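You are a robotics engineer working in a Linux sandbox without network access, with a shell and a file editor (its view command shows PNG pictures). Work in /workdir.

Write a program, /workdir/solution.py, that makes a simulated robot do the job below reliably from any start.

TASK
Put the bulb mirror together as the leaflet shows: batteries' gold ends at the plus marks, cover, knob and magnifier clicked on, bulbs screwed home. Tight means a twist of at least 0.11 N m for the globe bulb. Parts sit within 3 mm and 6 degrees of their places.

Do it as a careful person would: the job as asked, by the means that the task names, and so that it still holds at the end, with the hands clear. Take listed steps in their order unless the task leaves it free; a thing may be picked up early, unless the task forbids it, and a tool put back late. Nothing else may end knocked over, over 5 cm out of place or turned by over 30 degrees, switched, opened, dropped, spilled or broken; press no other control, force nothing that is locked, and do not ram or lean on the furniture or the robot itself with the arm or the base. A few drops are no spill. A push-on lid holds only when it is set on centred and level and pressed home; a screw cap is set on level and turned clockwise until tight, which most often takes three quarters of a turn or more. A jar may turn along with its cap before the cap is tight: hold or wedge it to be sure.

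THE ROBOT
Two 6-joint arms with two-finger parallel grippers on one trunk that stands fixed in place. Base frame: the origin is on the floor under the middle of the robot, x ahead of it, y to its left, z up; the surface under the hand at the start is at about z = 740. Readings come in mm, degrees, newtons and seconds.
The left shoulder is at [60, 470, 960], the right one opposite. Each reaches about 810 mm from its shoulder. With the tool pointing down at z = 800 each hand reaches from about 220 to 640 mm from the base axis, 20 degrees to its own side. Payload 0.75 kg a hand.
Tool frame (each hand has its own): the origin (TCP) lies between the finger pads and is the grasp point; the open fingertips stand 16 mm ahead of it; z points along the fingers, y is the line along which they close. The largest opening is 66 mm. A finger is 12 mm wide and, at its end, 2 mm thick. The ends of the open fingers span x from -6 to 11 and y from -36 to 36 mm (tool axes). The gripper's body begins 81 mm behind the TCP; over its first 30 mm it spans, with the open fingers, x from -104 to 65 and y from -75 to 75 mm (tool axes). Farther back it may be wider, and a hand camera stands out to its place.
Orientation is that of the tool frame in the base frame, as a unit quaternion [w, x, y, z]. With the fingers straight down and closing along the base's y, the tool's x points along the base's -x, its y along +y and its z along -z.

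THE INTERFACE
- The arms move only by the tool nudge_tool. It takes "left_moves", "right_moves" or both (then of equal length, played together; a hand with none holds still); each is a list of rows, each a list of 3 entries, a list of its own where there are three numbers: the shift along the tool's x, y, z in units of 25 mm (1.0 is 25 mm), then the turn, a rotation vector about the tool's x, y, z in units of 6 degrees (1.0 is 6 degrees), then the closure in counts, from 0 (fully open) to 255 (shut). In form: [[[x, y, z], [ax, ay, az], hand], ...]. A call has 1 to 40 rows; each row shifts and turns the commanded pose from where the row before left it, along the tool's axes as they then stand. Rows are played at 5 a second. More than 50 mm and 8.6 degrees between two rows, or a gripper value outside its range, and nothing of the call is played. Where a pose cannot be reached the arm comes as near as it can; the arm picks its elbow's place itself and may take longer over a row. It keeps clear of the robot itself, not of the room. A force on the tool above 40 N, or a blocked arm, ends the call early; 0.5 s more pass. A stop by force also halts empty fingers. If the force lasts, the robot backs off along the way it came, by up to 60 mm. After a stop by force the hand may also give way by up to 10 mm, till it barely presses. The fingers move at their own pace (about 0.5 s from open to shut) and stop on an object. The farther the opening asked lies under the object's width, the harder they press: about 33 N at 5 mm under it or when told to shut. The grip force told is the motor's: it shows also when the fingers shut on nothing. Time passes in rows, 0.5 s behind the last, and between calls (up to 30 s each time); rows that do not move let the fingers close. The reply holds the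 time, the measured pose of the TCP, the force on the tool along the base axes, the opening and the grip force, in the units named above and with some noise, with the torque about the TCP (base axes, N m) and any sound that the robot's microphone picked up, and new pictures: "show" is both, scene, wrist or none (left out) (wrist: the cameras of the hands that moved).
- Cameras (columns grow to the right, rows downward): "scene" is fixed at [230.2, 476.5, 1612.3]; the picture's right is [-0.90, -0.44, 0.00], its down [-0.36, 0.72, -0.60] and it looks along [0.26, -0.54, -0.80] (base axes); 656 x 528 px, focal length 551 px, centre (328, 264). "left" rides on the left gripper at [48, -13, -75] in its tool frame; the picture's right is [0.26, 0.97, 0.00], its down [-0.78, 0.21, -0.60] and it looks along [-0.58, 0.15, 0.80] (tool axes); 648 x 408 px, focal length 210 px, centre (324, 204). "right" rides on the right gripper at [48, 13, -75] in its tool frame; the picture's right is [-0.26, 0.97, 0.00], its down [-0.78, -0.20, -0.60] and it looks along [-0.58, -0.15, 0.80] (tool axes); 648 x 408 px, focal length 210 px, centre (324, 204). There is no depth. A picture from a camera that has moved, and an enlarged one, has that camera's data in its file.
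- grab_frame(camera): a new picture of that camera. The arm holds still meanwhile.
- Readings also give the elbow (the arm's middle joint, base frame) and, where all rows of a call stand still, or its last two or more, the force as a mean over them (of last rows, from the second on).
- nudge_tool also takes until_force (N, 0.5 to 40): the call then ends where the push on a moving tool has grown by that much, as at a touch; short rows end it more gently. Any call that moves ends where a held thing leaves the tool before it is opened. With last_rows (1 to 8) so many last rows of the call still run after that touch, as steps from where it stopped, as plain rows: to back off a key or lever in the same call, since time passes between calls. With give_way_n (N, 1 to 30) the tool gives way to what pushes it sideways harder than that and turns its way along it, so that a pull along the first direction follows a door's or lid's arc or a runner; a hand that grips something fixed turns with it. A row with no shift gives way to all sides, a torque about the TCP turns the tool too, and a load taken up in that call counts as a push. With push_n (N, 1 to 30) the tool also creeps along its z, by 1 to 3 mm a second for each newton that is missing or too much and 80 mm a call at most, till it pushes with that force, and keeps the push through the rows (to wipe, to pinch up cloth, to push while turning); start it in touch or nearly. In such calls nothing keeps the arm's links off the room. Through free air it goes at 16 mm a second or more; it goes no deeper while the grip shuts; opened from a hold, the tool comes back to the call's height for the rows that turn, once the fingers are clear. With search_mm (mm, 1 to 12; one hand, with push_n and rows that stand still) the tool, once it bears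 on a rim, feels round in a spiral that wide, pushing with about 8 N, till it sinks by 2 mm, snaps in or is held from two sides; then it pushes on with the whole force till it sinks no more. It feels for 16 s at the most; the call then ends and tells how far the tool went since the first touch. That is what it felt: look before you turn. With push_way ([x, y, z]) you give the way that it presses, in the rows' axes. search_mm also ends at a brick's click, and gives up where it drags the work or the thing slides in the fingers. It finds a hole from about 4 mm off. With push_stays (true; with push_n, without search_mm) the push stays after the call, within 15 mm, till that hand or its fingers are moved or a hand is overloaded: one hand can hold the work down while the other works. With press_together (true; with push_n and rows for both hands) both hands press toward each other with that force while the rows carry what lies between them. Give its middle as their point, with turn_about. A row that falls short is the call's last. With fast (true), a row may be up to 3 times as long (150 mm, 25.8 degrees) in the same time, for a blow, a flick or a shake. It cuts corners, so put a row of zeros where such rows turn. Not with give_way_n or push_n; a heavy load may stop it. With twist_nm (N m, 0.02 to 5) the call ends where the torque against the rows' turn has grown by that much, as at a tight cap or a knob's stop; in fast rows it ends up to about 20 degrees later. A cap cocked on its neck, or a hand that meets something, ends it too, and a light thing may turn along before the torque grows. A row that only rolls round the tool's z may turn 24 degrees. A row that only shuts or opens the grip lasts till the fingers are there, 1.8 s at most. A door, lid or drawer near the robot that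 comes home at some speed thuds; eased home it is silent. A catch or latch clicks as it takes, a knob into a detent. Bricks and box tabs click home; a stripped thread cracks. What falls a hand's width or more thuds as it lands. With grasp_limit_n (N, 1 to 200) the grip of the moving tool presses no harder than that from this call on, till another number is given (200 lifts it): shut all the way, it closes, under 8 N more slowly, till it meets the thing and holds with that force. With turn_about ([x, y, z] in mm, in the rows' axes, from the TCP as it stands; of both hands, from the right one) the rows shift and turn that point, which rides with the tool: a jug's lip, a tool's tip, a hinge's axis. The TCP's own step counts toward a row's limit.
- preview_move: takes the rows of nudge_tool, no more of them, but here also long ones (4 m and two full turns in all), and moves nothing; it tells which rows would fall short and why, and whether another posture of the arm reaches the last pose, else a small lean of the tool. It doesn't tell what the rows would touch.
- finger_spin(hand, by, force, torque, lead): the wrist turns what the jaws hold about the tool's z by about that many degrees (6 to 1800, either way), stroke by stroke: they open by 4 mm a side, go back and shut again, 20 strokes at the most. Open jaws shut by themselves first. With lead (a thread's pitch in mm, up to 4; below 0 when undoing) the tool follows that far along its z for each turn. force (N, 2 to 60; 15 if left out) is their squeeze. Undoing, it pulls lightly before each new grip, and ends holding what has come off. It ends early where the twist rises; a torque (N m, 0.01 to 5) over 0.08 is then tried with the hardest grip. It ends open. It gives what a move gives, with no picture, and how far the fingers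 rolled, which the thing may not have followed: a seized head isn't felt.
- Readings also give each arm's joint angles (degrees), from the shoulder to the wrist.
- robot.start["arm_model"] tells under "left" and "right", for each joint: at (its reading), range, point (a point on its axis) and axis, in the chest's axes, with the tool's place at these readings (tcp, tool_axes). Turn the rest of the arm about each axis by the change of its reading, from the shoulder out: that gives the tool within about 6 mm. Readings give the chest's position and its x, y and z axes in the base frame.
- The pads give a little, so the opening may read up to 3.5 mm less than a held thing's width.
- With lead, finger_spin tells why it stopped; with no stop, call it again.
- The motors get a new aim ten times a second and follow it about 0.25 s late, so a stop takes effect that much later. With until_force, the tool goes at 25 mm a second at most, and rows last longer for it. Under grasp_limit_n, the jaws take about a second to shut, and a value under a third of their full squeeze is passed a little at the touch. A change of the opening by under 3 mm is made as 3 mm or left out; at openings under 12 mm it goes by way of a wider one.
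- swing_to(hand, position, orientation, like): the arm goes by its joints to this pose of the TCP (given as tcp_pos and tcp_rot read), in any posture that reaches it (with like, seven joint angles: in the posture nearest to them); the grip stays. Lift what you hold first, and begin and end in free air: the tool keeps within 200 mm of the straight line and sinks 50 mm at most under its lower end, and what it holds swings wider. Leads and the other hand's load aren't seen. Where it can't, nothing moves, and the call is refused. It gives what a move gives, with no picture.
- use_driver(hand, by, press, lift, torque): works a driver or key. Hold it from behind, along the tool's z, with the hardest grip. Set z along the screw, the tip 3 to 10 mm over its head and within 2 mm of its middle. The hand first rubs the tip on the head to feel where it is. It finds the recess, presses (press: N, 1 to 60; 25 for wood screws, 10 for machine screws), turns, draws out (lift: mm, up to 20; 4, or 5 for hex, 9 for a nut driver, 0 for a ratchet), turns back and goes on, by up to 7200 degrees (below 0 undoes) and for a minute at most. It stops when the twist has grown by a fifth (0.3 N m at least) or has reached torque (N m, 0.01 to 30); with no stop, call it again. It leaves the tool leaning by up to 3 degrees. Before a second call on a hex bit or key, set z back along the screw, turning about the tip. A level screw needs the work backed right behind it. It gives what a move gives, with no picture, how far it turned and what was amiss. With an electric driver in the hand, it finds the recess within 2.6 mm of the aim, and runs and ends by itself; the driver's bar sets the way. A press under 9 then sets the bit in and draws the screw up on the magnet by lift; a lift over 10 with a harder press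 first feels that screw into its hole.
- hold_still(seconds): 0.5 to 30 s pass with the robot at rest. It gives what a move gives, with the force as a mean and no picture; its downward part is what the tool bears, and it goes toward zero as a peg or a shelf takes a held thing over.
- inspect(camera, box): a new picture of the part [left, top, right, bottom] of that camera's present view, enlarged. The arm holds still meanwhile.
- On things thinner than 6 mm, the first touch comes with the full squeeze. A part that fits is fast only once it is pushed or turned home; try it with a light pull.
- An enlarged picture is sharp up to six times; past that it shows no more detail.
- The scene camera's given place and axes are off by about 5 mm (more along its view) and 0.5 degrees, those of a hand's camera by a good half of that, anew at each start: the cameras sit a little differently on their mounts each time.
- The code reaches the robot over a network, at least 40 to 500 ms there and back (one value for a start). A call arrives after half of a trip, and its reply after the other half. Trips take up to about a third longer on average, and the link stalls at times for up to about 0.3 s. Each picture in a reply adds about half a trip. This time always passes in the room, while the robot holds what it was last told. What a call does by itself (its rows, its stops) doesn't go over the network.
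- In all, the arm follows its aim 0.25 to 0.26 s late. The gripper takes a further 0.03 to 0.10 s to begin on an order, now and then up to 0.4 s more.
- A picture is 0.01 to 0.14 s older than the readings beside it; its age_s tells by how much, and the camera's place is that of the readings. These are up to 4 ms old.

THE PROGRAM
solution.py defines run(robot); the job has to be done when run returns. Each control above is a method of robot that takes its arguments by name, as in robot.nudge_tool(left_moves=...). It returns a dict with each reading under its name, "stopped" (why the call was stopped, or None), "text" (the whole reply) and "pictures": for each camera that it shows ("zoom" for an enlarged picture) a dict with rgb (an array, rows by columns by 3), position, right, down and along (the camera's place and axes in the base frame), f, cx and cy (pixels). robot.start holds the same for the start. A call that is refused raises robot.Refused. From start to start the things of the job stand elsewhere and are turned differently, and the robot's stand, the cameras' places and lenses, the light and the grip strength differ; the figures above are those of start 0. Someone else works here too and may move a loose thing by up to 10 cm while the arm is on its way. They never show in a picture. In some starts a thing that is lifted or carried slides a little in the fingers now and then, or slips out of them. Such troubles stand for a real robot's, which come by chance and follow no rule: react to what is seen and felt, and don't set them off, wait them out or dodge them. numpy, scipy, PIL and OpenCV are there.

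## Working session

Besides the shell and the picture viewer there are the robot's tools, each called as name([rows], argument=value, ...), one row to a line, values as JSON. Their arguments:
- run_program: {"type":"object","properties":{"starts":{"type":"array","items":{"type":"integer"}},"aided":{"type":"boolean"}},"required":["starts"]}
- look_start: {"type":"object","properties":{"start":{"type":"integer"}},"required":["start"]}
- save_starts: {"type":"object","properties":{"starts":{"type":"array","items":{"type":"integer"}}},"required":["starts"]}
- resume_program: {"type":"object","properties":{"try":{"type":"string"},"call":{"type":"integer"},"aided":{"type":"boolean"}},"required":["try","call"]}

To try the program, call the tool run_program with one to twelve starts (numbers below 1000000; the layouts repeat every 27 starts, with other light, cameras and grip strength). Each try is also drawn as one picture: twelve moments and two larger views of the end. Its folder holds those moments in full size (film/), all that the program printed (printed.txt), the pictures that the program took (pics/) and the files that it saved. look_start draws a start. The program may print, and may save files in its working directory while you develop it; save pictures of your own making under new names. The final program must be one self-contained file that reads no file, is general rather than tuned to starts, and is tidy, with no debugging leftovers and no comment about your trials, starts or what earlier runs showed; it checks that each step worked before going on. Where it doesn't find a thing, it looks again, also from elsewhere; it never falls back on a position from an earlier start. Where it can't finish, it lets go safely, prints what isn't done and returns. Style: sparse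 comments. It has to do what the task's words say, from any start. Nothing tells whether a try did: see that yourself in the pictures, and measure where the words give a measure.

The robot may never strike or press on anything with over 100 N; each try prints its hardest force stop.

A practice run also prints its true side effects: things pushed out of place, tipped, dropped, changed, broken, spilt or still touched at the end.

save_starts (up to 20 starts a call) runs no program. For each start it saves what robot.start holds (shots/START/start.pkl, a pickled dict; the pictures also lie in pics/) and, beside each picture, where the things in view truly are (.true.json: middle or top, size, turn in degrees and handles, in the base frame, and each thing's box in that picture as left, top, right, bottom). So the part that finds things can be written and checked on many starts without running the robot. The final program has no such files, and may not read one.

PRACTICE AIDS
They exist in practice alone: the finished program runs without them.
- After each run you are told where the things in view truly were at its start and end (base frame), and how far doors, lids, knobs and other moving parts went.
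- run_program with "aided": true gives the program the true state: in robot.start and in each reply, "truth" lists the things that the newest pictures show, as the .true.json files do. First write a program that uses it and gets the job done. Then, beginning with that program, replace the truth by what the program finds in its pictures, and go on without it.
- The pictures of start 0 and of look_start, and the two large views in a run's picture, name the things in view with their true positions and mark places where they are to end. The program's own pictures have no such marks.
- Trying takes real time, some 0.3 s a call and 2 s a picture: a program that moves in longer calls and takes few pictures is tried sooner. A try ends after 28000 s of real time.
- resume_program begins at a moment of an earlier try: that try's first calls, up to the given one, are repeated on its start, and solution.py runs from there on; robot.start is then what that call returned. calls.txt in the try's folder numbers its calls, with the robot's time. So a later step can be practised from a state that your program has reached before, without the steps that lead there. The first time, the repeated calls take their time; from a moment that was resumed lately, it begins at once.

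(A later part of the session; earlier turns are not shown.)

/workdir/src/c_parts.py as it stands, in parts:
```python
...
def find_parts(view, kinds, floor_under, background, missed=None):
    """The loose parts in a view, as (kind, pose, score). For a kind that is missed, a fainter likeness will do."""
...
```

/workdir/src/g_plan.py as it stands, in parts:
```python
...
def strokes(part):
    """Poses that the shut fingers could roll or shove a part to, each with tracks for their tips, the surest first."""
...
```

```bash
cd /workdir && grep -v " mirror [lr]" runs/036_start74/log.txt | cut -c1-150 | head -24
cat src/e_rig.py
```

```text
[731 0] FETCH right bulb 3
[731 0] pickup right bulb 3 cost 19.3 left [598.1 384.7 758.7] tilt 30 q [-4. 52. 98. -38. 24. 22.]
[731 0] STROKE_OUT left 
[733 1509] loose bu(599,385)
[734 1509] fit bulb share 0.69 hits 116 change [-0.3 -0.4 0. -0.2 0.1 -0. ] true-est [3.6 -2.1 0.8] tilt 72/68
[740 1519] settle x4 z 784.4 elbow 92 tilt 44 off [1.1 -0.5 2. ] F [-1.9 0.7 1.7] w 0.0
[745 1527] settle x4 z 784.4 elbow 92 tilt 44 off [0.2 0.3 0.9] F [-2.8 0.9 2. ] w 0.0
[748 1530] lower x3 z 774.4 elbow 92 tilt 44 off [1.8 0.5 3.7] F [-4.6 1.9 4.8] w 0.0
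[750 1536] SEARCH_ROUND left 
[752 1542] loose bu(585,382)
[752 1542] FETCH right bulb 3
[752 1542] pickup right bulb 3 cost 9.1 left [584.6 382.1 758.9] tilt 51 q [3. 54. 89. -92. 36. 115.]
[754 1550] loose bu(585,382)
[755 1550] fit bulb share 0.63 hits 95 change [2.4 -2.2 -0. 1. -0.6 -1.2] true-est [5.4 -1.1 -2.2] tilt 73/87
[755 1550] pickup right bulb 3 cost 12.3 left [585.5 381.2 757.9] tilt 52 q [4. 56. 91. -87. 40. 106.]
[762 1564] settle x4 z 769.3 elbow 91 tilt 52 off [-0.3 0.9 -0.8] F [-4. -1. 2.8] w 51.6
[765 1567] fit bulb held share 0.65 hits 64 change [-2.4 -4.7 1.8 -0.1 -0.2 -0.5] true-est [4.2 -1. -2.1] tilt 72/82
[765 1567] cap score 0.57 change [4.3 -3.4 1.4] true-est [4.4 -1.2 -1.9] tilt 72/82
[765 1567] INSERT left right bulb 3
[765 1567] LAY_DOWN left 
[769 1578] lower x3 z 769.5 elbow 85 tilt 51 off [0.2 1.3 2.1] F [-8.1 0.8 11. ] w 35.8
[771 1582] FETCH right bulb 3
[771 1582] pickup right bulb 3 cost 2.1 left [451. 427.5 757.6] tilt 32 q [7. 51. 95. -27. 64. -38.]
[773 1590] loose bu(455,425)


# ---------------------------------------------------------------- cameras and their calibration

def mount_by_fingers(arm, view):
    """The hand camera's true place, from where the fingers show in its picture."""
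    points, ways = finger_edges(arm.width)
    tool = view.frame @ inv(arm.mount)
    dark = view.layer("dark")
    marks = [apply(inv(tool), beside(view, apply(tool, points), ways @ tool[:3, :3].T, mm)) for mm in (-1, 1, -2.7, 3)]
    start = search(view, list(zip(marks, (dark, 1 - dark) * 2, (1, 1, 0.5, 0.5))), tool, (0.1, 0.1, 0.1, 3, 3, 3))

    def edges(_, frame):
        yield apply(frame, points), ways @ frame[:3, :3].T, ("dark", None, BRIGHTER)

    fit = Fit(view, edges, start, (0.25, 0.25, 0.25, 4, 4, 4), (4, 3, 2))
    return inv(fit.pose) @ view.frame, fit.share


class Rig:
    """Both arms and the cameras. Every look at the mirror also teaches how far their readings are off."""

    LEFT, RIGHT, SCENE, MIRROR = slice(0, 18), slice(18, 36), slice(36, 42), slice(42, 45)

    def __init__(self, robot):
        self.robot = robot
        self.left, self.right = self.arms = Arm(robot, "left"), Arm(robot, "right")
        self.state = np.zeros(45)
        self.left.errors, self.right.errors = self.state[self.LEFT], self.state[self.RIGHT]
        self.spread = spread_of(np.r_[ARM_DOUBT, ARM_DOUBT, 0.5, 0.5, 0.5, 5, 5, 7, 50, 50, 20])
        self.balance = {name: View(picture).table_colour() for name, picture in robot.start["pictures"].items()}

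    def mirror_at(self, state):
        x, y, turn = state[self.MIRROR]
        return flat(x, y, MIRROR_TOP, turn)

    @property
    def mirror(self):
        return self.mirror_at(self.state)

    def expect_mirror(self, frame, doubt):
        self.state[self.MIRROR] = *frame[:2, 3], heading(frame[:, 0])
        self.spread[self.MIRROR], self.spread[:, self.MIRROR] = 0, 0
        self.doubt_mirror(doubt)

    def doubt_mirror(self, mm):
        self.spread[self.MIRROR, self.MIRROR] += spread_of([mm, mm, mm / 2.5])

    def scene_view(self, picture):
        given = View.given(picture)
        view = View(picture, given @ moved(self.state[self.SCENE]), self.balance["scene"])
        view.frame_at, view.arm = lambda state: given @ moved(state[self.SCENE]), None
        for arm in self.arms:
            for piece in arm_pieces(arm):
                view.hide(piece)
        return view

    def hand_view(self, arm, picture, masked=True):
        q, part = backward(arm.reported(picture)), self.LEFT if arm is self.left else self.RIGHT
        view = View(picture, arm.frame_at(q) @ arm.mount, self.balance[arm.side])
        view.frame_at = lambda state: arm.frame_at(q, state[part]) @ arm.mount
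        view.arm, view.tool = arm, arm.frame_at(q)
        for piece in fingers(arm.width) if masked else ():
            view.hide(apply(view.tool, piece))
        return view

    def look(self, arm, reply=None):
        reply = reply or arm.call("grab_frame", camera=arm.side)
        view = self.hand_view(arm, reply["pictures"][arm.side])
        if arm.load:
            hide_part(view, arm.load.kind, view.tool @ arm.load.pose, 5)
        return view

    def overview(self):
        return self.scene_view(self.robot.grab_frame(camera="scene")["pictures"]["scene"])

    def zoom(self, arm, points):
        """An enlarged picture that holds these points, from a hand's camera or, with no arm, the scene's."""
        name = arm.side if arm else "scene"
        whole = View(self.robot.start["pictures"][name], arm.frame @ arm.mount if arm else None)
        pixels, size = whole.project(points), np.array([whole.width, whole.height])
        half = size / 2 * np.clip((np.ptp(pixels, axis=0) / size).max(), 1 / 6, 1)
        middle = np.clip((pixels.min(0) + pixels.max(0)) / 2, half, size - half)
        window = [int(v) for v in np.r_[middle - half, middle + half].round()]
        picture = self.robot.inspect(camera=name, box=window)["pictures"]["zoom"]
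        return self.hand_view(arm, picture) if arm else self.scene_view(picture)

    def fit_mirror(self, view, least=0.72):
        """Fits the mirror in a view and learns from it. Gives its pose as this view has it, or None."""
        def misfit(state, seen):
            return step_of(inv(seen) @ inv(view.frame_at(state)) @ self.mirror_at(state))

        def foresee(state, seen):
            slopes = slopes_of(lambda x: misfit(x, seen), state)
            play = np.r_[JOINT_PLAY, np.zeros(12), JOINT_PLAY, np.zeros(21)]
            return slopes, slopes @ spread_of(play) @ slopes.T + spread_of([0.05, 0.05, 0.05, 0.2, 0.2, 0.2])

        view.frame = view.frame_at(self.state)
        slopes, noise = foresee(self.state, inv(view.frame) @ self.mirror)
        slack = 2 * (slopes @ self.spread @ slopes.T + noise) + spread_of([0.3, 0.3, 0.3, 1, 1, 1])
        fit = Fit(view, mirror_edges, self.mirror, slack)
        for _ in range(3):
            if fit.share < 0.87:
                start = search(view, mirror_probes(view), self.mirror, slack)
                fit = max(fit, Fit(view, mirror_edges, self.mirror, slack, start=start), key=lambda f: f.share)
        if fit.share < least or fit.hits < 40:
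            return None
        seen, state = inv(view.frame) @ fit.pose, self.state
        for _ in range(3):
            slopes, noise = foresee(state, seen)
            gain = self.spread @ slopes.T @ inv(slopes @ self.spread @ slopes.T + noise + inv(fit.firmness))
            state = self.state + gain @ (slopes @ (state - self.state) - misfit(state, seen))
        self.state[:] = state
        self.spread -= gain @ slopes @ self.spread
        view.frame = view.frame_at(state)
        if view.arm:
            view.tool = view.frame @ inv(view.arm.mount)
        return view.frame @ seen

    def parking_place(self, arm):
        """Where the arm hides least of the table from the scene camera."""
        view, choices = View(self.robot.start["pictures"]["scene"]), []
        for place in box((200, 280), arm.sign * np.array([330, 420, 510]), (940, 1020)):
            goal = arm.pointing(place, -EZ)
            view.free[:] = 1
            for piece in arm_pieces(arm, arm.joints_for(goal)):
                view.hide(piece)
            if leeway(arm.joints_for(goal)) > 0:
                choices.append((view.sees(GROUND[WORKPLACE]).mean() + abs(place[1]) * 1e-5, goal))
        return max(choices, key=lambda choice: choice[0])[1]

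    def blank_view(self, arm):
        """What the hand's camera sees past its fingers, in the tool's frame."""
        view = View(self.robot.start["pictures"][arm.side], arm.mount)
        for piece in fingers(OPENING):
            view.hide(piece, 6)
        return view

    def viewpoints(self, arm, marks, distance, roll=0, rolls=120):
        """Poses from which the hand's camera sees these points from about this far, with the fault of each."""
        count, middle, view = 800, marks.mean(0), self.blank_view(arm)
        outward = np.outer(CHANCE.uniform(0, 1.1, count) ** 2, unit((middle - arm.shoulder) * [1, 1, 0]))
        ways = unit(CHANCE.normal(0, 0.2, (count, 3)) * [1, 1, 0] + outward - EZ)
        turns = arm.pointing(middle, ways, roll + CHANCE.uniform(-rolls, rolls, count))[:, :3, :3]
        spots = view.eye + distance * unit(view.ray(CHANCE.uniform([240, 50], [410, 180], (count, 2))))
        frames = pose(turns, middle) @ shift(-spots)
        joints = arm.joints_for(frames)
        fault = 3 * (1 - view.sees(apply(inv(frames), marks)).mean(1)) + angle(ways, -EZ) / 100
        fault += angle((frames @ arm.mount)[:, :3, 3] - middle, EZ) / 60 + abs(joints - arm.q).max(1) / 600
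        return frames, fault + 9 * (leeway(joints) < 3)


def arm_pieces(arm, q=None):
    """Convex pieces that together hold the arm."""
    q = arm.q if q is None else q
    tool, elbow = arm.frame_at(q), arm.shoulder + forward(q)[1]
    wrist, joint = apply(tool, -HAND * EZ), 55 * np.vstack([np.eye(3), -np.eye(3), box(*[(-0.6, 0.6)] * 3)])
    return [np.vstack([arm.shoulder + 1.3 * joint, elbow + joint]), np.vstack([elbow + joint, wrist + joint]),
            apply(tool, box((-104, 70), (-75, 75), (-170, -70))), apply(tool, box((-20, 20), (-50, 50), (-70, 17)))]
```

```bash
cd /workdir && ./build.sh dev '' && rm -rf tools/src_037 && mkdir tools/src_037 && cp src/[a-h]_*.py src/dev.py tools/src_037/
```

```text
(no output)
```

run_program(starts=[49,50,51,53,67,55,70,101,72,71,65,85], aided=true)

```text
start 49: the program ran to its end; ended at 1332 s after 805 calls; force stops 0; side effects: none; picture: runs/037_start49/film.png
truly, at the start (base frame, mm): bulb mirror middle [477.0, -132.0, 762.0], turned -88.0 degrees; battery middle [413.0, 85.0, 747.0], turned -43.0 degrees; battery middle [343.0, 165.0, 747.0], turned 146.0 degrees; battery cover middle [443.0, 239.0, 756.0], turned 89.0 degrees; dimmer knob middle [371.0, -330.0, 748.0], turned 170.0 degrees; round magnifier middle [485.0, -483.0, 755.0], turned 8.0 degrees; globe bulb middle [639.0, 282.0, 760.0], turned -51.0 degrees; globe bulb middle [530.0, 231.0, 760.0], turned -17.0 degrees; globe bulb middle [574.0, 149.0, 762.0], turned 117.0 degrees; globe bulb middle [553.0, -386.0, 760.0], turned -65.0 degrees; globe bulb middle [560.0, -415.0, 775.0], turned -90.0 degrees; globe bulb middle [572.0, -498.0, 764.0], turned 65.0 degrees; battery tray middle [524.0, 236.0, 749.0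], turned -91.0 degrees
truly, at the end (base frame, mm): bulb mirror middle [401.0, -41.0, 762.0], turned -93.0 degrees; battery cover middle [311.0, -6.0, 777.0], turned 87.0 degrees; dimmer knob middle [305.0, -121.0, 774.0], turned -133.0 degrees; round magnifier middle [383.0, -84.0, 777.0], turned 135.0 degrees; globe bulb middle [367.0, 79.0, 797.0], turned 178.0 degrees; globe bulb middle [497.0, 73.0, 797.0], turned 143.0 degrees; globe bulb middle [355.0, -156.0, 797.0], turned 104.0 degrees; globe bulb middle [485.0, -163.0, 797.0], turned 74.0 degrees; globe bulb middle [432.0, 76.0, 797.0], turned -3.0 degrees; globe bulb middle [420.0, -160.0, 797.0], turned 176.0 degrees; bulb tray middle [515.0, -415.0, 749.0], turned -90.0 degrees; battery tray middle [523.0, 237.0, 749.0], turned -91.0 degrees; blue pyjama top middle [693.0, 529.0, 776.0], its own corners (two of the hem, then the upper outer ends) [[614.0, 525.0, 745.0], [686.0, 533.0, 745.0], [742.0, 431.0, 745.0], [638.0, 606.0, 745.0]], the middle of its top edge [777.0, 506.0, 749.0], 20% lying open; wash tub middle [690.0, 520.0, 785.0], turned -90.0 degrees
The bulb mirror is put together.

start 50: the program ran to its end; ended at 1474 s after 823 calls; force stops 0; side effects: none; picture: runs/037_start50/film.png
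truly, at the start (base frame, mm): bulb mirror middle [562.0, -91.0, 762.0], turned -93.0 degrees; battery middle [469.0, 260.0, 752.0], turned -90.0 degrees; battery middle [475.0, 207.0, 752.0], turned -177.0 degrees; battery cover middle [420.0, 215.0, 756.0], turned -90.0 degrees; dimmer knob middle [448.0, -296.0, 748.0], turned 138.0 degrees; round magnifier middle [461.0, -519.0, 755.0], turned 118.0 degrees; globe bulb middle [511.0, 372.0, 755.0], turned 111.0 degrees; globe bulb middle [610.0, 308.0, 761.0], turned -158.0 degrees; globe bulb middle [542.0, 185.0, 760.0], turned 92.0 degrees; globe bulb middle [565.0, -380.0, 760.0], turned -10.0 degrees; globe bulb middle [549.0, -466.0, 760.0], turned -83.0 degrees; globe bulb middle [538.0, -541.0, 760.0], turned 179.0 degrees; battery tray middle [515.0, 215.0, 749.0], turned -90.0 degrees
truly, at the end (base frame, mm): bulb mirror middle [378.0, -63.0, 762.0], turned -100.0 degrees; battery cover middle [292.0, -18.0, 777.0], turned 81.0 degrees; dimmer knob middle [273.0, -132.0, 774.0], turned 134.0 degrees; round magnifier middle [355.0, -104.0, 777.0], turned 179.0 degrees; globe bulb middle [383.0, -184.0, 797.0], turned 137.0 degrees; globe bulb middle [319.0, -173.0, 797.0], turned 156.0 degrees; globe bulb middle [486.0, 38.0, 797.0], turned -155.0 degrees; globe bulb middle [422.0, 49.0, 797.0], turned -113.0 degrees; globe bulb middle [358.0, 60.0, 797.0], turned -77.0 degrees; globe bulb middle [447.0, -194.0, 797.0], turned 140.0 degrees; bulb tray middle [541.0, -451.0, 749.0], turned -99.0 degrees; battery tray middle [515.0, 215.0, 749.0], turned -90.0 degrees; blue pyjama top middle [693.0, 529.0, 776.0], its own corners (two of the hem, then the upper outer ends) [[614.0, 525.0, 745.0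], [686.0, 533.0, 745.0], [742.0, 431.0, 745.0], [638.0, 606.0, 745.0]], the middle of its top edge [777.0, 506.0, 749.0], 20% lying open; wash tub middle [690.0, 520.0, 785.0], turned -90.0 degrees
the bulb is not where it was; trying again
The bulb mirror is put together.

start 51: the program ran to its end; ended at 1377 s after 843 calls; force stops 0; side effects: none; picture: runs/037_start51/film.png
truly, at the start (base frame, mm): bulb mirror middle [485.0, -101.0, 762.0], turned -92.0 degrees; battery middle [467.0, 353.0, 747.0], turned 146.0 degrees; battery middle [486.0, 154.0, 752.0], turned -87.0 degrees; battery cover middle [434.0, 196.0, 756.0], turned -87.0 degrees; dimmer knob middle [463.0, -381.0, 753.0], turned 81.0 degrees; round magnifier middle [460.0, -503.0, 755.0], turned 148.0 degrees; globe bulb middle [560.0, 288.0, 762.0], turned 64.0 degrees; globe bulb middle [574.0, 203.0, 775.0], turned -87.0 degrees; globe bulb middle [602.0, 118.0, 764.0], turned -86.0 degrees; globe bulb middle [571.0, -366.0, 765.0], turned -139.0 degrees; globe bulb middle [622.0, -453.0, 760.0], turned 36.0 degrees; globe bulb middle [568.0, -547.0, 761.0], turned -95.0 degrees; battery tray middle [529.0, 201.0, 749.0], turned -87.0 degrees
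truly, at the end (base frame, mm): bulb mirror middle [396.0, -76.0, 762.0], turned -92.0 degrees; battery cover middle [304.0, -43.0, 777.0], turned -92.0 degrees; dimmer knob middle [301.0, -158.0, 774.0], turned -140.0 degrees; round magnifier middle [378.0, -120.0, 777.0], turned -154.0 degrees; globe bulb middle [424.0, 41.0, 797.0], turned -168.0 degrees; globe bulb middle [489.0, 39.0, 797.0], turned -99.0 degrees; globe bulb middle [352.0, -193.0, 797.0], turned 123.0 degrees; globe bulb middle [417.0, -195.0, 797.0], turned -152.0 degrees; globe bulb middle [482.0, -197.0, 797.0], turned -162.0 degrees; globe bulb middle [359.0, 43.0, 797.0], turned -114.0 degrees; bulb tray middle [548.0, -454.0, 749.0], turned -82.0 degrees; battery tray middle [527.0, 201.0, 749.0], turned -87.0 degrees; blue pyjama top middle [693.0, 529.0, 776.0], its own corners (two of the hem, then the upper outer ends) [[614.0, 525.0, 745.0], [686.0, 533.0, 745.0], [742.0, 431.0, 745.0], [638.0, 606.0, 745.0]], the middle of its top edge [777.0, 506.0, 749.0], 20% lying open; wash tub middle [690.0, 520.0, 785.0], turned -90.0 degrees
battery 1 does not sit right; trying again
the right hand missed its grip; trying again
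the battery lies otherwise than it seemed; trying again
The bulb mirror is put together.

start 53: the program ran to its end; ended at 1293 s after 779 calls; force stops 0; side effects: none; picture: runs/037_start53/film.png
truly, at the start (base frame, mm): bulb mirror middle [484.0, -101.0, 762.0], turned 87.0 degrees; battery middle [381.0, 236.0, 747.0], turned -170.0 degrees; battery middle [643.0, 295.0, 752.0], turned 114.0 degrees; battery cover middle [443.0, 230.0, 756.0], turned -92.0 degrees; dimmer knob middle [379.0, -380.0, 753.0], turned 62.0 degrees; round magnifier middle [431.0, -489.0, 755.0], turned 34.0 degrees; globe bulb middle [538.0, 287.0, 760.0], turned -118.0 degrees; globe bulb middle [583.0, 227.0, 775.0], turned -92.0 degrees; globe bulb middle [532.0, 156.0, 760.0], turned -90.0 degrees; globe bulb middle [528.0, -348.0, 775.0], turned -81.0 degrees; globe bulb middle [523.0, -440.0, 760.0], turned -89.0 degrees; globe bulb middle [611.0, -498.0, 761.0], turned -169.0 degrees; battery tray middle [538.0, 228.0, 749.0], turned -92.0 degrees; bulb tray middle [494.0, -419.0, 749.0], turned -81.0 degrees
truly, at the end (base frame, mm): bulb mirror middle [374.0, -161.0, 761.0], turned 90.0 degrees; battery cover middle [466.0, -191.0, 777.0], turned -90.0 degrees; dimmer knob middle [466.0, -76.0, 774.0], turned 93.0 degrees; round magnifier middle [390.0, -117.0, 776.0], turned 135.0 degrees; globe bulb middle [283.0, -44.0, 795.0], turned 78.0 degrees; globe bulb middle [413.0, -43.0, 796.0], turned -120.0 degrees; globe bulb middle [348.0, -44.0, 795.0], turned 96.0 degrees; globe bulb middle [414.0, -279.0, 796.0], turned -61.0 degrees; globe bulb middle [284.0, -280.0, 795.0], turned -43.0 degrees; globe bulb middle [349.0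, -280.0, 795.0], turned 155.0 degrees; bulb tray middle [493.0, -420.0, 749.0], turned -81.0 degrees; battery tray middle [537.0, 228.0, 749.0], turned -91.0 degrees; blue pyjama top middle [693.0, 529.0, 776.0], its own corners (two of the hem, then the upper outer ends) [[614.0, 525.0, 745.0], [686.0, 533.0, 745.0], [742.0, 431.0, 745.0], [638.0, 606.0, 745.0]], the middle of its top edge [777.0, 506.0, 749.0], 20% lying open; wash tub middle [690.0, 520.0, 785.0], turned -90.0 degrees
The bulb mirror is put together.

start 67: the program ran to its end; ended at 545 s after 215 calls; force stops 0; side effects: none; picture: runs/037_start67/film.png
truly, at the start (base frame, mm): bulb mirror middle [618.0, -102.0, 762.0], turned -80.0 degrees; battery middle [556.0, 90.0, 747.0], turned 2.0 degrees; battery middle [531.0, 172.0, 752.0], turned -91.0 degrees; battery cover middle [482.0, 218.0, 756.0], turned -91.0 degrees; dimmer knob middle [505.0, -360.0, 753.0], turned -86.0 degrees; round magnifier middle [478.0, -456.0, 755.0], turned 177.0 degrees; globe bulb middle [540.0, 226.0, 760.0], turned -113.0 degrees; globe bulb middle [622.0, 217.0, 775.0], turned -91.0 degrees; globe bulb middle [621.0, 152.0, 775.0], turned -91.0 degrees; globe bulb middle [575.0, -333.0, 760.0], turned -82.0 degrees; globe bulb middle [614.0, -403.0, 775.0], turned -86.0 degrees; globe bulb middle [558.0, -568.0, 755.0], turned -82.0 degrees; battery tray middle [577.0, 217.0, 749.0], turned -91.0 degrees
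truly, at the end (base frame, mm): bulb mirror middle [445.0, -63.0, 762.0], turned -102.0 degrees; battery middle [568.0, 99.0, 747.0], turned -1.0 degrees; battery middle [366.0, 13.0, 777.0], turned -102.0 degrees; battery cover middle [482.0, 218.0, 756.0], turned -91.0 degrees; dimmer knob middle [505.0, -360.0, 753.0], turned -86.0 degrees; round magnifier middle [478.0, -456.0, 755.0], turned 177.0 degrees; globe bulb middle [540.0, 226.0, 760.0], turned -114.0 degrees; globe bulb middle [622.0, 217.0, 775.0], turned -91.0 degrees; globe bulb middle [621.0, 152.0, 775.0], turned -91.0 degrees; globe bulb middle [575.0, -333.0, 760.0], turned -82.0 degrees; globe bulb middle [614.0, -403.0, 775.0], turned -86.0 degrees; globe bulb middle [558.0, -568.0, 755.0], turned -82.0 degrees; bulb tray middle [569.0, -406.0, 749.0], turned -86.0 degrees
the left hand missed its grip; trying again
the battery lies otherwise than it seemed; trying again
the battery cannot be gripped as it seemed to lie; trying again
Not done: battery 1, cover, knob, magnifier, left bulb 1, left bulb 2, left bulb 3, right bulb 1, right bulb 2, right bulb 3

start 55: the program ran to its end; ended at 1537 s after 884 calls; force stops 0; side effects: none; picture: runs/037_start55/film.png
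truly, at the start (base frame, mm): bulb mirror middle [523.0, -117.0, 762.0], turned -88.0 degrees; battery middle [341.0, 103.0, 747.0], turned 105.0 degrees; battery middle [488.0, 329.0, 747.0], turned -24.0 degrees; battery cover middle [441.0, 201.0, 756.0], turned -88.0 degrees; dimmer knob middle [463.0, -359.0, 753.0], turned -36.0 degrees; round magnifier middle [436.0, -557.0, 750.0], turned -30.0 degrees; globe bulb middle [754.0, 319.0, 755.0], turned -142.0 degrees; globe bulb middle [608.0, 217.0, 765.0], turned 13.0 degrees; globe bulb middle [577.0, 60.0, 755.0], turned -92.0 degrees; globe bulb middle [508.0, -345.0, 760.0], turned -154.0 degrees; globe bulb middle [477.0, -421.0, 760.0], turned -144.0 degrees; globe bulb middle [647.0, -609.0, 755.0], turned 68.0 degrees; battery tray middle [536.0, 204.0, 749.0], turned -88.0 degrees; bulb tray middle [501.0, -413.0, 749.0], turned -90.0 degrees
truly, at the end (base frame, mm): bulb mirror middle [428.0, -106.0, 762.0], turned -116.0 degrees; battery cover middle [359.0, -38.0, 777.0], turned 64.0 degrees; dimmer knob middle [308.0, -141.0, 774.0], turned -2.0 degrees; round magnifier middle [394.0, -138.0, 777.0], turned 72.0 degrees; globe bulb middle [340.0, -194.0, 797.0], turned 65.0 degrees; globe bulb middle [445.0, 18.0, 797.0], turned 79.0 degrees; globe bulb middle [398.0, -222.0, 797.0], turned 151.0 degrees; globe bulb middle [561.0, -40.0, 797.0], turned 158.0 degrees; globe bulb middle [503.0, -11.0, 797.0], turned -147.0 degrees; globe bulb middle [457.0, -251.0, 797.0], turned 159.0 degrees; bulb tray middle [501.0, -413.0, 749.0], turned -90.0 degrees; blue pyjama top middle [693.0, 529.0, 776.0], its own corners (two of the hem, then the upper outer ends) [[614.0, 525.0, 745.0],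 [686.0, 533.0, 745.0], [742.0, 431.0, 745.0], [638.0, 606.0, 745.0]], the middle of its top edge [777.0, 506.0, 749.0], 20% lying open; wash tub middle [690.0, 520.0, 785.0], turned -90.0 degrees; battery tray middle [536.0, 204.0, 749.0], turned -88.0 degrees
the bulb is not where it was; trying again
the bulb has been moved; trying again
the bulb has been moved; trying again
The bulb mirror is put together.

start 70: the program ran to its end; ended at 1477 s after 801 calls; force stops 0; side effects: none; picture: runs/037_start70/film.png
truly, at the start (base frame, mm): bulb mirror middle [501.0, -134.0, 762.0], turned 177.0 degrees; battery middle [407.0, 72.0, 747.0], turned 124.0 degrees; battery middle [498.0, 243.0, 752.0], turned 160.0 degrees; battery cover middle [430.0, 230.0, 756.0], turned -90.0 degrees; dimmer knob middle [433.0, -372.0, 753.0], turned 33.0 degrees; round magnifier middle [371.0, -542.0, 750.0], turned -80.0 degrees; globe bulb middle [719.0, 323.0, 755.0], turned -121.0 degrees; globe bulb middle [579.0, 207.0, 760.0], turned -2.0 degrees; globe bulb middle [554.0, 82.0, 755.0], turned 112.0 degrees; globe bulb middle [551.0, -330.0, 761.0], turned -51.0 degrees; globe bulb middle [569.0, -411.0, 775.0], turned -92.0 degrees; globe bulb middle [562.0, -563.0, 755.0], turned -60.0 degrees; bulb tray middle [524.0, -409.0, 749.0], turned -92.0 degrees; battery tray middle [525.0, 230.0, 749.0], turned -90.0 degrees
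truly, at the end (base frame, mm): bulb mirror middle [400.0, -94.0, 761.0], turned -180.0 degrees; battery cover middle [429.0, -1.0, 776.0], turned -180.0 degrees; dimmer knob middle [314.0, -2.0, 772.0], turned 73.0 degrees; round magnifier middle [356.0, -78.0, 775.0], turned -20.0 degrees; globe bulb middle [282.0, -185.0, 795.0], turned -31.0 degrees; globe bulb middle [281.0, -55.0, 795.0], turned 68.0 degrees; globe bulb middle [282.0, -120.0, 795.0], turned -143.0 degrees; globe bulb middle [518.0, -183.0, 797.0], turned 175.0 degrees; globe bulb middle [517.0, -53.0, 797.0], turned -93.0 degrees; globe bulb middle [518.0, -118.0, 797.0], turned -170.0 degrees; bulb tray middle [524.0, -409.0, 749.0], turned -92.0 degrees; battery tray middle [526.0, 230.0, 749.0], turned -90.0 degrees; blue pyjama top middle [693.0, 529.0, 776.0], its own corners (two of the hem, then the upper outer ends) [[614.0, 525.0, 745.0], [686.0, 533.0, 745.0], [742.0, 431.0, 745.0], [638.0, 606.0, 745.0]], the middle of its top edge [777.0, 506.0, 749.0], 20% lying open; wash tub middle [690.0, 520.0, 785.0], turned -90.0 degrees
the magnifier has been moved; trying again
the bulb has been moved; trying again
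right bulb 1 did not enter; trying again
The bulb mirror is put together.

start 101: the program ran to its end; ended at 1551 s after 819 calls; force stops 0; side effects: none; picture: runs/037_start101/film.png
truly, at the start (base frame, mm): bulb mirror middle [597.0, -102.0, 762.0], turned -90.0 degrees; battery middle [409.0, 190.0, 747.0], turned -162.0 degrees; battery middle [415.0, 82.0, 747.0], turned 13.0 degrees; battery cover middle [518.0, 233.0, 756.0], turned -91.0 degrees; dimmer knob middle [464.0, -349.0, 753.0], turned -123.0 degrees; round magnifier middle [523.0, -483.0, 755.0], turned 17.0 degrees; globe bulb middle [599.0, 372.0, 755.0], turned 128.0 degrees; globe bulb middle [583.0, 264.0, 760.0], turned -100.0 degrees; globe bulb middle [607.0, 173.0, 760.0], turned 154.0 degrees; globe bulb middle [583.0, -322.0, 761.0], turned -23.0 degrees; globe bulb middle [611.0, -404.0, 775.0], turned -90.0 degrees; globe bulb middle [670.0, -556.0, 755.0], turned -44.0 degrees
truly, at the end (base frame, mm): bulb mirror middle [447.0, -48.0, 762.0], turned -88.0 degrees; battery cover middle [354.0, -21.0, 777.0], turned -88.0 degrees; dimmer knob middle [359.0, -136.0, 774.0], turned -66.0 degrees; round magnifier middle [433.0, -92.0, 777.0], turned 148.0 degrees; globe bulb middle [412.0, -167.0, 797.0], turned -32.0 degrees; globe bulb middle [533.0, 74.0, 797.0], turned 168.0 degrees; globe bulb middle [468.0, 71.0, 797.0], turned 138.0 degrees; globe bulb middle [477.0, -164.0, 797.0], turned -106.0 degrees; globe bulb middle [403.0, 69.0, 797.0], turned -58.0 degrees; globe bulb middle [542.0, -162.0, 797.0], turned -139.0 degrees; bulb tray middle [566.0, -405.0, 749.0], turned -90.0 degrees
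the battery has been moved; trying again
The bulb mirror is put together.

start 72: the program ran to its end; ended at 1252 s after 701 calls; force stops 0; side effects: none; picture: runs/037_start72/film.png
truly, at the start (base frame, mm): bulb mirror middle [492.0, -129.0, 762.0], turned -96.0 degrees; battery middle [521.0, 343.0, 747.0], turned 38.0 degrees; battery middle [370.0, 72.0, 747.0], turned -24.0 degrees; battery cover middle [420.0, 215.0, 756.0], turned -90.0 degrees; dimmer knob middle [374.0, -380.0, 753.0], turned 14.0 degrees; round magnifier middle [355.0, -500.0, 755.0], turned 178.0 degrees; globe bulb middle [560.0, 280.0, 775.0], turned -90.0 degrees; globe bulb middle [522.0, 216.0, 760.0], turned 52.0 degrees; globe bulb middle [503.0, 72.0, 755.0], turned -37.0 degrees; globe bulb middle [498.0, -374.0, 775.0], turned -87.0 degrees; globe bulb middle [470.0, -440.0, 760.0], turned -46.0 degrees; globe bulb middle [504.0, -563.0, 755.0], turned -144.0 degrees; battery tray middle [515.0, 215.0, 749.0], turned -90.0 degrees
truly, at the end (base frame, mm): bulb mirror middle [412.0, -130.0, 762.0], turned -121.0 degrees; battery cover middle [349.0, -57.0, 777.0], turned 59.0 degrees; dimmer knob middle [290.0, -156.0, 774.0], turned 5.0 degrees; round magnifier middle [376.0, -160.0, 777.0], turned -131.0 degrees; globe bulb middle [495.0, -42.0, 797.0], turned 133.0 degrees; globe bulb middle [439.0, -8.0, 797.0], turned 55.0 degrees; globe bulb middle [317.0, -211.0, 797.0], turned 75.0 degrees; globe bulb middle [550.0, -75.0, 797.0], turned -107.0 degrees; globe bulb middle [429.0, -278.0, 797.0], turned -153.0 degrees; globe bulb middle [373.0, -244.0, 797.0], turned 155.0 degrees; bulb tray middle [455.0, -442.0, 749.0],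 turned -87.0 degrees; battery tray middle [514.0, 215.0, 749.0], turned -90.0 degrees; blue pyjama top middle [693.0, 529.0, 776.0], its own corners (two of the hem, then the upper outer ends) [[614.0, 525.0, 745.0], [686.0, 533.0, 745.0], [742.0, 431.0, 745.0], [638.0, 606.0, 745.0]], the middle of its top edge [777.0, 506.0, 749.0], 20% lying open; wash tub middle [690.0, 520.0, 785.0], turned -90.0 degrees
The bulb mirror is put together.

start 71: the program ran to its end; ended at 1520 s after 878 calls; force stops 0; side effects: none; picture: runs/037_start71/film.png
truly, at the start (base frame, mm): bulb mirror middle [592.0, -103.0, 762.0], turned -91.0 degrees; battery middle [669.0, 279.0, 752.0], turned 61.0 degrees; battery middle [396.0, 219.0, 747.0], turned -49.0 degrees; battery cover middle [470.0, 215.0, 756.0], turned -90.0 degrees; dimmer knob middle [482.0, -352.0, 753.0], turned 77.0 degrees; round magnifier middle [454.0, -441.0, 755.0], turned 179.0 degrees; globe bulb middle [603.0, 302.0, 760.0], turned -43.0 degrees; globe bulb middle [582.0, 226.0, 760.0], turned -153.0 degrees; globe bulb middle [637.0, 98.0, 758.0], turned -35.0 degrees; globe bulb middle [622.0, -277.0, 755.0], turned 56.0 degrees; globe bulb middle [610.0, -439.0, 775.0], turned -106.0 degrees; globe bulb middle [601.0, -524.0, 760.0], turned 120.0 degrees; bulb tray middle [567.0, -426.0, 749.0], turned -106.0 degrees; battery tray middle [565.0, 215.0, 749.0], turned -90.0 degrees
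truly, at the end (base frame, mm): bulb mirror middle [445.0, -58.0, 762.0], turned -96.0 degrees; battery cover middle [357.0, -19.0, 777.0], turned -96.0 degrees; dimmer knob middle [346.0, -134.0, 774.0], turned -38.0 degrees; round magnifier middle [425.0, -100.0, 777.0], turned -127.0 degrees; globe bulb middle [546.0, 51.0, 797.0], turned 139.0 degrees; globe bulb middle [417.0, 63.0, 797.0], turned 170.0 degrees; globe bulb middle [394.0, -172.0, 797.0], turned 129.0 degrees; globe bulb middle [459.0, -178.0, 797.0], turned 19.0 degrees; globe bulb middle [482.0, 57.0, 797.0], turned -107.0 degrees; globe bulb middle [524.0, -184.0, 797.0], turned 170.0 degrees; bulb tray middle [565.0, -429.0, 749.0], turned -106.0 degrees
the bulb lies otherwise than it seemed; trying again
right bulb 3 did not enter; trying again
The bulb mirror is put together.

start 65: the program ran to its end; ended at 1398 s after 793 calls; force stops 0; side effects: none; picture: runs/037_start65/film.png
truly, at the start (base frame, mm): bulb mirror middle [552.0, -123.0, 762.0], turned 8.0 degrees; battery middle [405.0, 143.0, 747.0], turned 31.0 degrees; battery middle [446.0, 70.0, 747.0], turned -152.0 degrees; battery cover middle [470.0, 215.0, 756.0], turned -90.0 degrees; dimmer knob middle [459.0, -356.0, 753.0], turned -15.0 degrees; round magnifier middle [508.0, -547.0, 750.0], turned -173.0 degrees; globe bulb middle [645.0, 287.0, 760.0], turned 161.0 degrees; globe bulb middle [553.0, 237.0, 760.0], turned 105.0 degrees; globe bulb middle [582.0, 118.0, 762.0], turned -167.0 degrees; globe bulb middle [559.0, -345.0, 775.0], turned -80.0 degrees; globe bulb middle [606.0, -411.0, 760.0], turned 54.0 degrees; globe bulb middle [543.0, -476.0, 760.0], turned -62.0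 degrees; battery tray middle [565.0, 215.0, 749.0], turned -90.0 degrees
truly, at the end (base frame, mm): bulb mirror middle [440.0, -185.0, 761.0], turned 3.0 degrees; battery cover middle [415.0, -279.0, 776.0], turned -176.0 degrees; dimmer knob middle [530.0, -272.0, 774.0], turned -71.0 degrees; round magnifier middle [485.0, -198.0, 776.0], turned 176.0 degrees; globe bulb middle [560.0, -218.0, 797.0], turned 53.0 degrees; globe bulb middle [556.0, -153.0, 797.0], turned -162.0 degrees; globe bulb middle [552.0, -88.0, 797.0], turned 128.0 degrees; globe bulb middle [316.0, -102.0, 794.0], turned -47.0 degrees; globe bulb middle [324.0, -232.0, 795.0], turned -56.0 degrees; globe bulb middle [320.0, -167.0, 794.0], turned 161.0 degrees; bulb tray middle [524.0, -417.0, 749.0], turned -80.0 degrees
The bulb mirror is put together.

start 85: the program ran to its end; ended at 1504 s after 796 calls; force stops 0; side effects: none; picture: runs/037_start85/film.png
truly, at the start (base frame, mm): bulb mirror middle [538.0, -70.0, 762.0], turned 87.0 degrees; battery middle [342.0, 87.0, 747.0], turned -156.0 degrees; battery middle [493.0, 233.0, 752.0], turned 151.0 degrees; battery cover middle [427.0, 230.0, 756.0], turned -90.0 degrees; dimmer knob middle [486.0, -352.0, 753.0], turned -78.0 degrees; round magnifier middle [373.0, -529.0, 750.0], turned 53.0 degrees; globe bulb middle [547.0, 314.0, 760.0], turned -35.0 degrees; globe bulb middle [660.0, 292.0, 759.0], turned 37.0 degrees; globe bulb middle [539.0, 158.0, 760.0], turned 112.0 degrees; globe bulb middle [541.0, -350.0, 775.0], turned -78.0 degrees; globe bulb middle [529.0, -427.0, 760.0], turned -12.0 degrees; globe bulb middle [587.0, -550.0, 755.0], turned -119.0 degrees; battery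 tray middle [522.0, 230.0, 749.0], turned -90.0 degrees; bulb tray middle [511.0, -423.0, 749.0], turned -78.0 degrees
truly, at the end (base frame, mm): bulb mirror middle [388.0, -141.0, 762.0], turned 85.0 degrees; battery cover middle [478.0, -179.0, 777.0], turned -95.0 degrees; dimmer knob middle [487.0, -65.0, 774.0], turned -2.0 degrees; round magnifier middle [408.0, -99.0, 777.0], turned 88.0 degrees; globe bulb middle [438.0, -27.0, 797.0], turned 120.0 degrees; globe bulb middle [309.0, -16.0, 797.0], turned 51.0 degrees; globe bulb middle [374.0, -22.0, 797.0], turned 91.0 degrees; globe bulb middle [418.0, -262.0, 797.0], turned -123.0 degrees; globe bulb middle [354.0, -257.0, 797.0], turned -178.0 degrees; globe bulb middle [289.0, -251.0, 797.0], turned 92.0 degrees; bulb tray middle [511.0, -423.0, 749.0], turned -78.0 degrees; battery tray middle [521.0, 230.0, 749.0], turned -90.0 degrees; blue pyjama top middle [693.0, 529.0, 776.0], its own corners (two of the hem, then the upper outer ends) [[614.0, 525.0, 745.0], [686.0, 533.0, 745.0], [742.0, 431.0, 745.0], [638.0, 606.0, 745.0]], the middle of its top edge [777.0, 506.0, 749.0], 20% lying open; wash tub middle [690.0, 520.0, 785.0], turned -90.0 degrees
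the bulb lies otherwise than it seemed; trying again
The bulb mirror is put together.
```

```bash
cd /workdir; awk -F'[][ ]' '$2>=20 && $2<=165' runs/037_start67/log.txt | grep -v " mirror [lr]" | sed 's/bu([-0-9,]*)//g' | cut -c1-140 | head -90; ls runs/037_start67 | tr '\n' ' '
```

```text
[21 81] SURVEY
[23 88] loose kn(503,-364) ma(475,-460)   
[24 92] loose kn(503,-364) ma(475,-460) ba(556,86)  ba(532,169)  co(483,215)  
[25 95] loose kn(503,-364) ma(475,-460) ba(556,86)  ba(532,169)   co(483,216) 
[26 99] loose kn(503,-363)  ba(556,86) ma(476,-461)  ba(532,169)  co(483,216) 
[29 110] loose kn(503,-363) co(483,216)  ba(556,86) ma(476,-461)  ba(532,171)   
[30 113] loose kn(503,-363) ba(555,88) co(483,216)  ma(476,-461)  ba(532,171)   
[31 117] loose kn(503,-363) co(483,216) ba(556,88)  ma(476,-461)  ba(531,170)   
[32 123] loose kn(503,-363) co(483,216)  ma(476,-461) ba(554,86)  ba(531,170)   
[34 128] loose kn(503,-363) co(483,216)  ma(476,-461) ba(555,86) ba(531,169)     
[34 128] PULL_MIRROR [586. -67. -87.4]
[42 142] settle x4 z 788.1 elbow 132 tilt 30 off [0.4 -0.1 0.5] F [-4.6 -0.9 1.7] w 44.0
[47 152] PULL_MIRROR [557.8 -109.4 -66.2]
[56 170] settle x4 z 788.2 elbow 130 tilt 27 off [-0.4 0.3 0.7] F [0.7 -1. 1.8] w 44.0
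[61 180] PULL_MIRROR [460.7 -64.7 -108.3]
[70 198] settle x4 z 787.5 elbow 124 tilt 5 off [-0.7 -0.3 -0.4] F [1.1 0.1 2.1] w 44.2
[75 207] FETCH battery 2
[75 207] pickup battery 2 cost 1.5 left [531.1 168.8 752. ] tilt 10 q [-30. 64. 127. -8. 60. 63.]
[78 218] loose   co(483,215) ba(532,170) kn(503,-363)  ba(556,86) ma(476,-461)   
[79 218] fit battery share 0.85 hits 98 change [-0. -0. 0.6 -0.8 -0.1 1. ] true-est [-1.2 1.6 -1.5] tilt 5/0
[79 218] pickup battery 2 cost 1.5 left [532.2 170.4 753.5] tilt 10 q [-30. 64. 127. -8. 60. 64.]
[86 226] settle x4 z 766.4 elbow 128 tilt 10 off [-0. 0.2 -0.1] F [-6.4 3.7 2.2] w 30.0
[89 229] fit battery held share 0.94 hits 68 change [-0. -0.4 0.6 2.3 0.2 -1.4] true-est [-1.5 4.3 0.9] tilt 5/1
[89 229] INSERT left battery 2
[91 232] fit battery held share 0.96 hits 69 change [0. 1.1 -0. -0.5 0.1 -0. ] true-est [-0.9 2.7 0. ] tilt 6/1
[96 237] settle x4 z 791.0 elbow 121 tilt 11 off [-0.6 -0.8 -0.5] F [0.2 -1.2 1.3] w 12.8
[100 240] lower x4 z 776.0 elbow 120 tilt 11 off [0.9 0.7 3.8] F [-1.5 1.9 6.5] w 13.0
[101 241] bear5 from 3.8 off [-0.1 0.7 1.8] F [0. -1.8 5.5] w 13.0
[102 242] text: nudge_tool heard: snap
[102 242] bear5s from 1.8 off [0.1 1.4 0.6] F [-0.4 -6.2 6.3] w 13.0
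[105 245] PRESS_HOME battery 2
[108 248] fit battery share 0.82 hits 94 change [0. -1.7 -0.5 -1.6 -0.6 1.9] true-est [-0.8 1.8 -0.9] tilt 7/2
[108 248] FETCH battery 1
[108 248] pickup battery 1 cost 99.5 right [556.3 86.5 747.1] tilt 0 q [48. 89. 178. 2. 87. -134.]
[108 248] PULL_MIRROR [447.9 -71.5 -101.9]
[117 271] settle x4 z 787.0 elbow 121 tilt 0 off [0.1 -0. -1.1] F [-4. -3.1 2.1] w 43.9
[122 280] FETCH battery 1
[122 280] pickup battery 1 cost 11.4 left [556.3 86.5 747.1] tilt 19 q [-36. 71. 138. -6. 51. -36.]
[125 296] loose co(483,215)   ba(557,86) kn(503,-363)   ma(476,-461)  
[126 296] fit battery share 1.00 hits 113 change [-0. -0.1 0.4 0. -0.3 0.2] true-est [-1. 3.9 0.7] tilt 0/0
[126 296] pickup battery 1 cost 12.4 left [557. 86.1 746.3] tilt 25 q [-38. 66. 126. 4. 36. -46.]
[133 305] settle x4 z 759.0 elbow 127 tilt 25 off [0.3 0.1 4. ] F [-7.5 5.9 6.8] w 29.5
[134 306] PRINT the left hand missed its grip; trying again
[134 306] FETCH battery 1
[134 306] pickup battery 1 cost 12.7 left [557. 86.1 746.3] tilt 22 q [-37. 67. 130. -2. 42. 140.]
[136 320] loose  co(483,215)  ba(557,86) kn(503,-363)   ma(476,-461)  
[137 320] fit battery share 0.98 hits 125 change [-0. -0. 0. 0. -0.1 0.1] true-est [-0.6 4.4 0.5] tilt 0/0
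[137 320] pickup battery 1 cost 100.3 left [556.6 85.6 746.5] tilt 17 q [-44. 90. 177. 18. 83. 132.]
[137 320] PRINT the battery lies otherwise than it seemed; trying again
[137 320] FETCH battery 1
[137 320] pickup battery 1 cost 100.0 right [556.6 85.6 746.5] tilt 20 q [44. 90. 178. 16. 101. 43.]
[137 320] STROKE_OUT left 
[139 328] loose  co(483,215)  ba(557,86) kn(503,-363)   ma(476,-461)  
[140 328] fit battery share 1.00 hits 107 change [-0. -0.1 -0.1 0.6 -0.4 -0.2] true-est [-1.3 4.7 0.7] tilt 0/0
[146 335] settle x4 z 759.3 elbow 121 tilt 24 off [1.5 0.4 0.1] F [-1.9 1.5 1.6] w 0.0
[151 340] settle x4 z 759.3 elbow 120 tilt 24 off [-0.3 0.2 0.2] F [1.6 -0.8 0.9] w 0.0
[154 343] lower x3 z 749.3 elbow 120 tilt 24 off [1. -0.8 3.6] F [-4.7 2.2 3.9] w 0.0
[156 347] SEARCH_ROUND left 
[158 353] loose  co(483,215)   ba(568,96) kn(503,-363)  ma(476,-461)  
[158 353] loose  co(483,215)   ba(568,96) kn(503,-363)  ma(476,-461)  
[158 353] FETCH battery 1
[158 353] pickup battery 1 cost 99.5 right [568.3 95.8 746.6] tilt 0 q [48. 89. 178. 2. 87. -131.]
[160 364] loose  co(483,215)   ba(570,95) kn(503,-363)  ma(476,-461)  
[161 364] fit battery share 0.95 hits 96 change [-0. -0.1 0.2 -0.1 -0.4 0.4] true-est [-1.9 4.4 0.7] tilt 11/0
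[161 364] PRINT the battery cannot be gripped as it seemed to lie; trying again
[161 364] FETCH battery 1
[161 364] pickup battery 1 cost 99.5 right [569.9 94.6 746.3] tilt 0 q [48. 89. 178. 2. 87. -131.]
[163 372] loose  co(483,215)   ba(570,95) kn(503,-363)  ma(476,-461)  
[164 372] fit battery share 0.79 hits 82 change [0. -0.1 0.3 -0.3 0.1 0.5] true-est [-1.7 4.1 0.4] tilt 11/0
[164 372] PRINT the battery cannot be gripped as it seemed to lie; trying again
[164 372] FETCH battery 1
[164 372] pickup battery 1 cost 99.5 right [569.7 94.9 746.6] tilt 0 q [48. 89. 178. 2. 87. -131.]
calls.txt ck_0.pkl ck_105.pkl ck_108.pkl ck_122.pkl ck_134.pkl ck_137.pkl ck_14.pkl ck_158.pkl ck_161.pkl ck_164.pkl ck_167.pkl ck_170.pkl ck_177.pkl ck_180.pkl ck_183.pkl ck_186.pkl ck_192.pkl ck_195.pkl ck_198.pkl ck_201.pkl ck_208.pkl ck_21.pkl ck_211.pkl ck_34.pkl ck_47.pkl ck_61.pkl ck_75.pkl ck_8.pkl ck_89.pkl dev.pkl film film.png log.txt pics printed.txt solution.py start.pkl 
```

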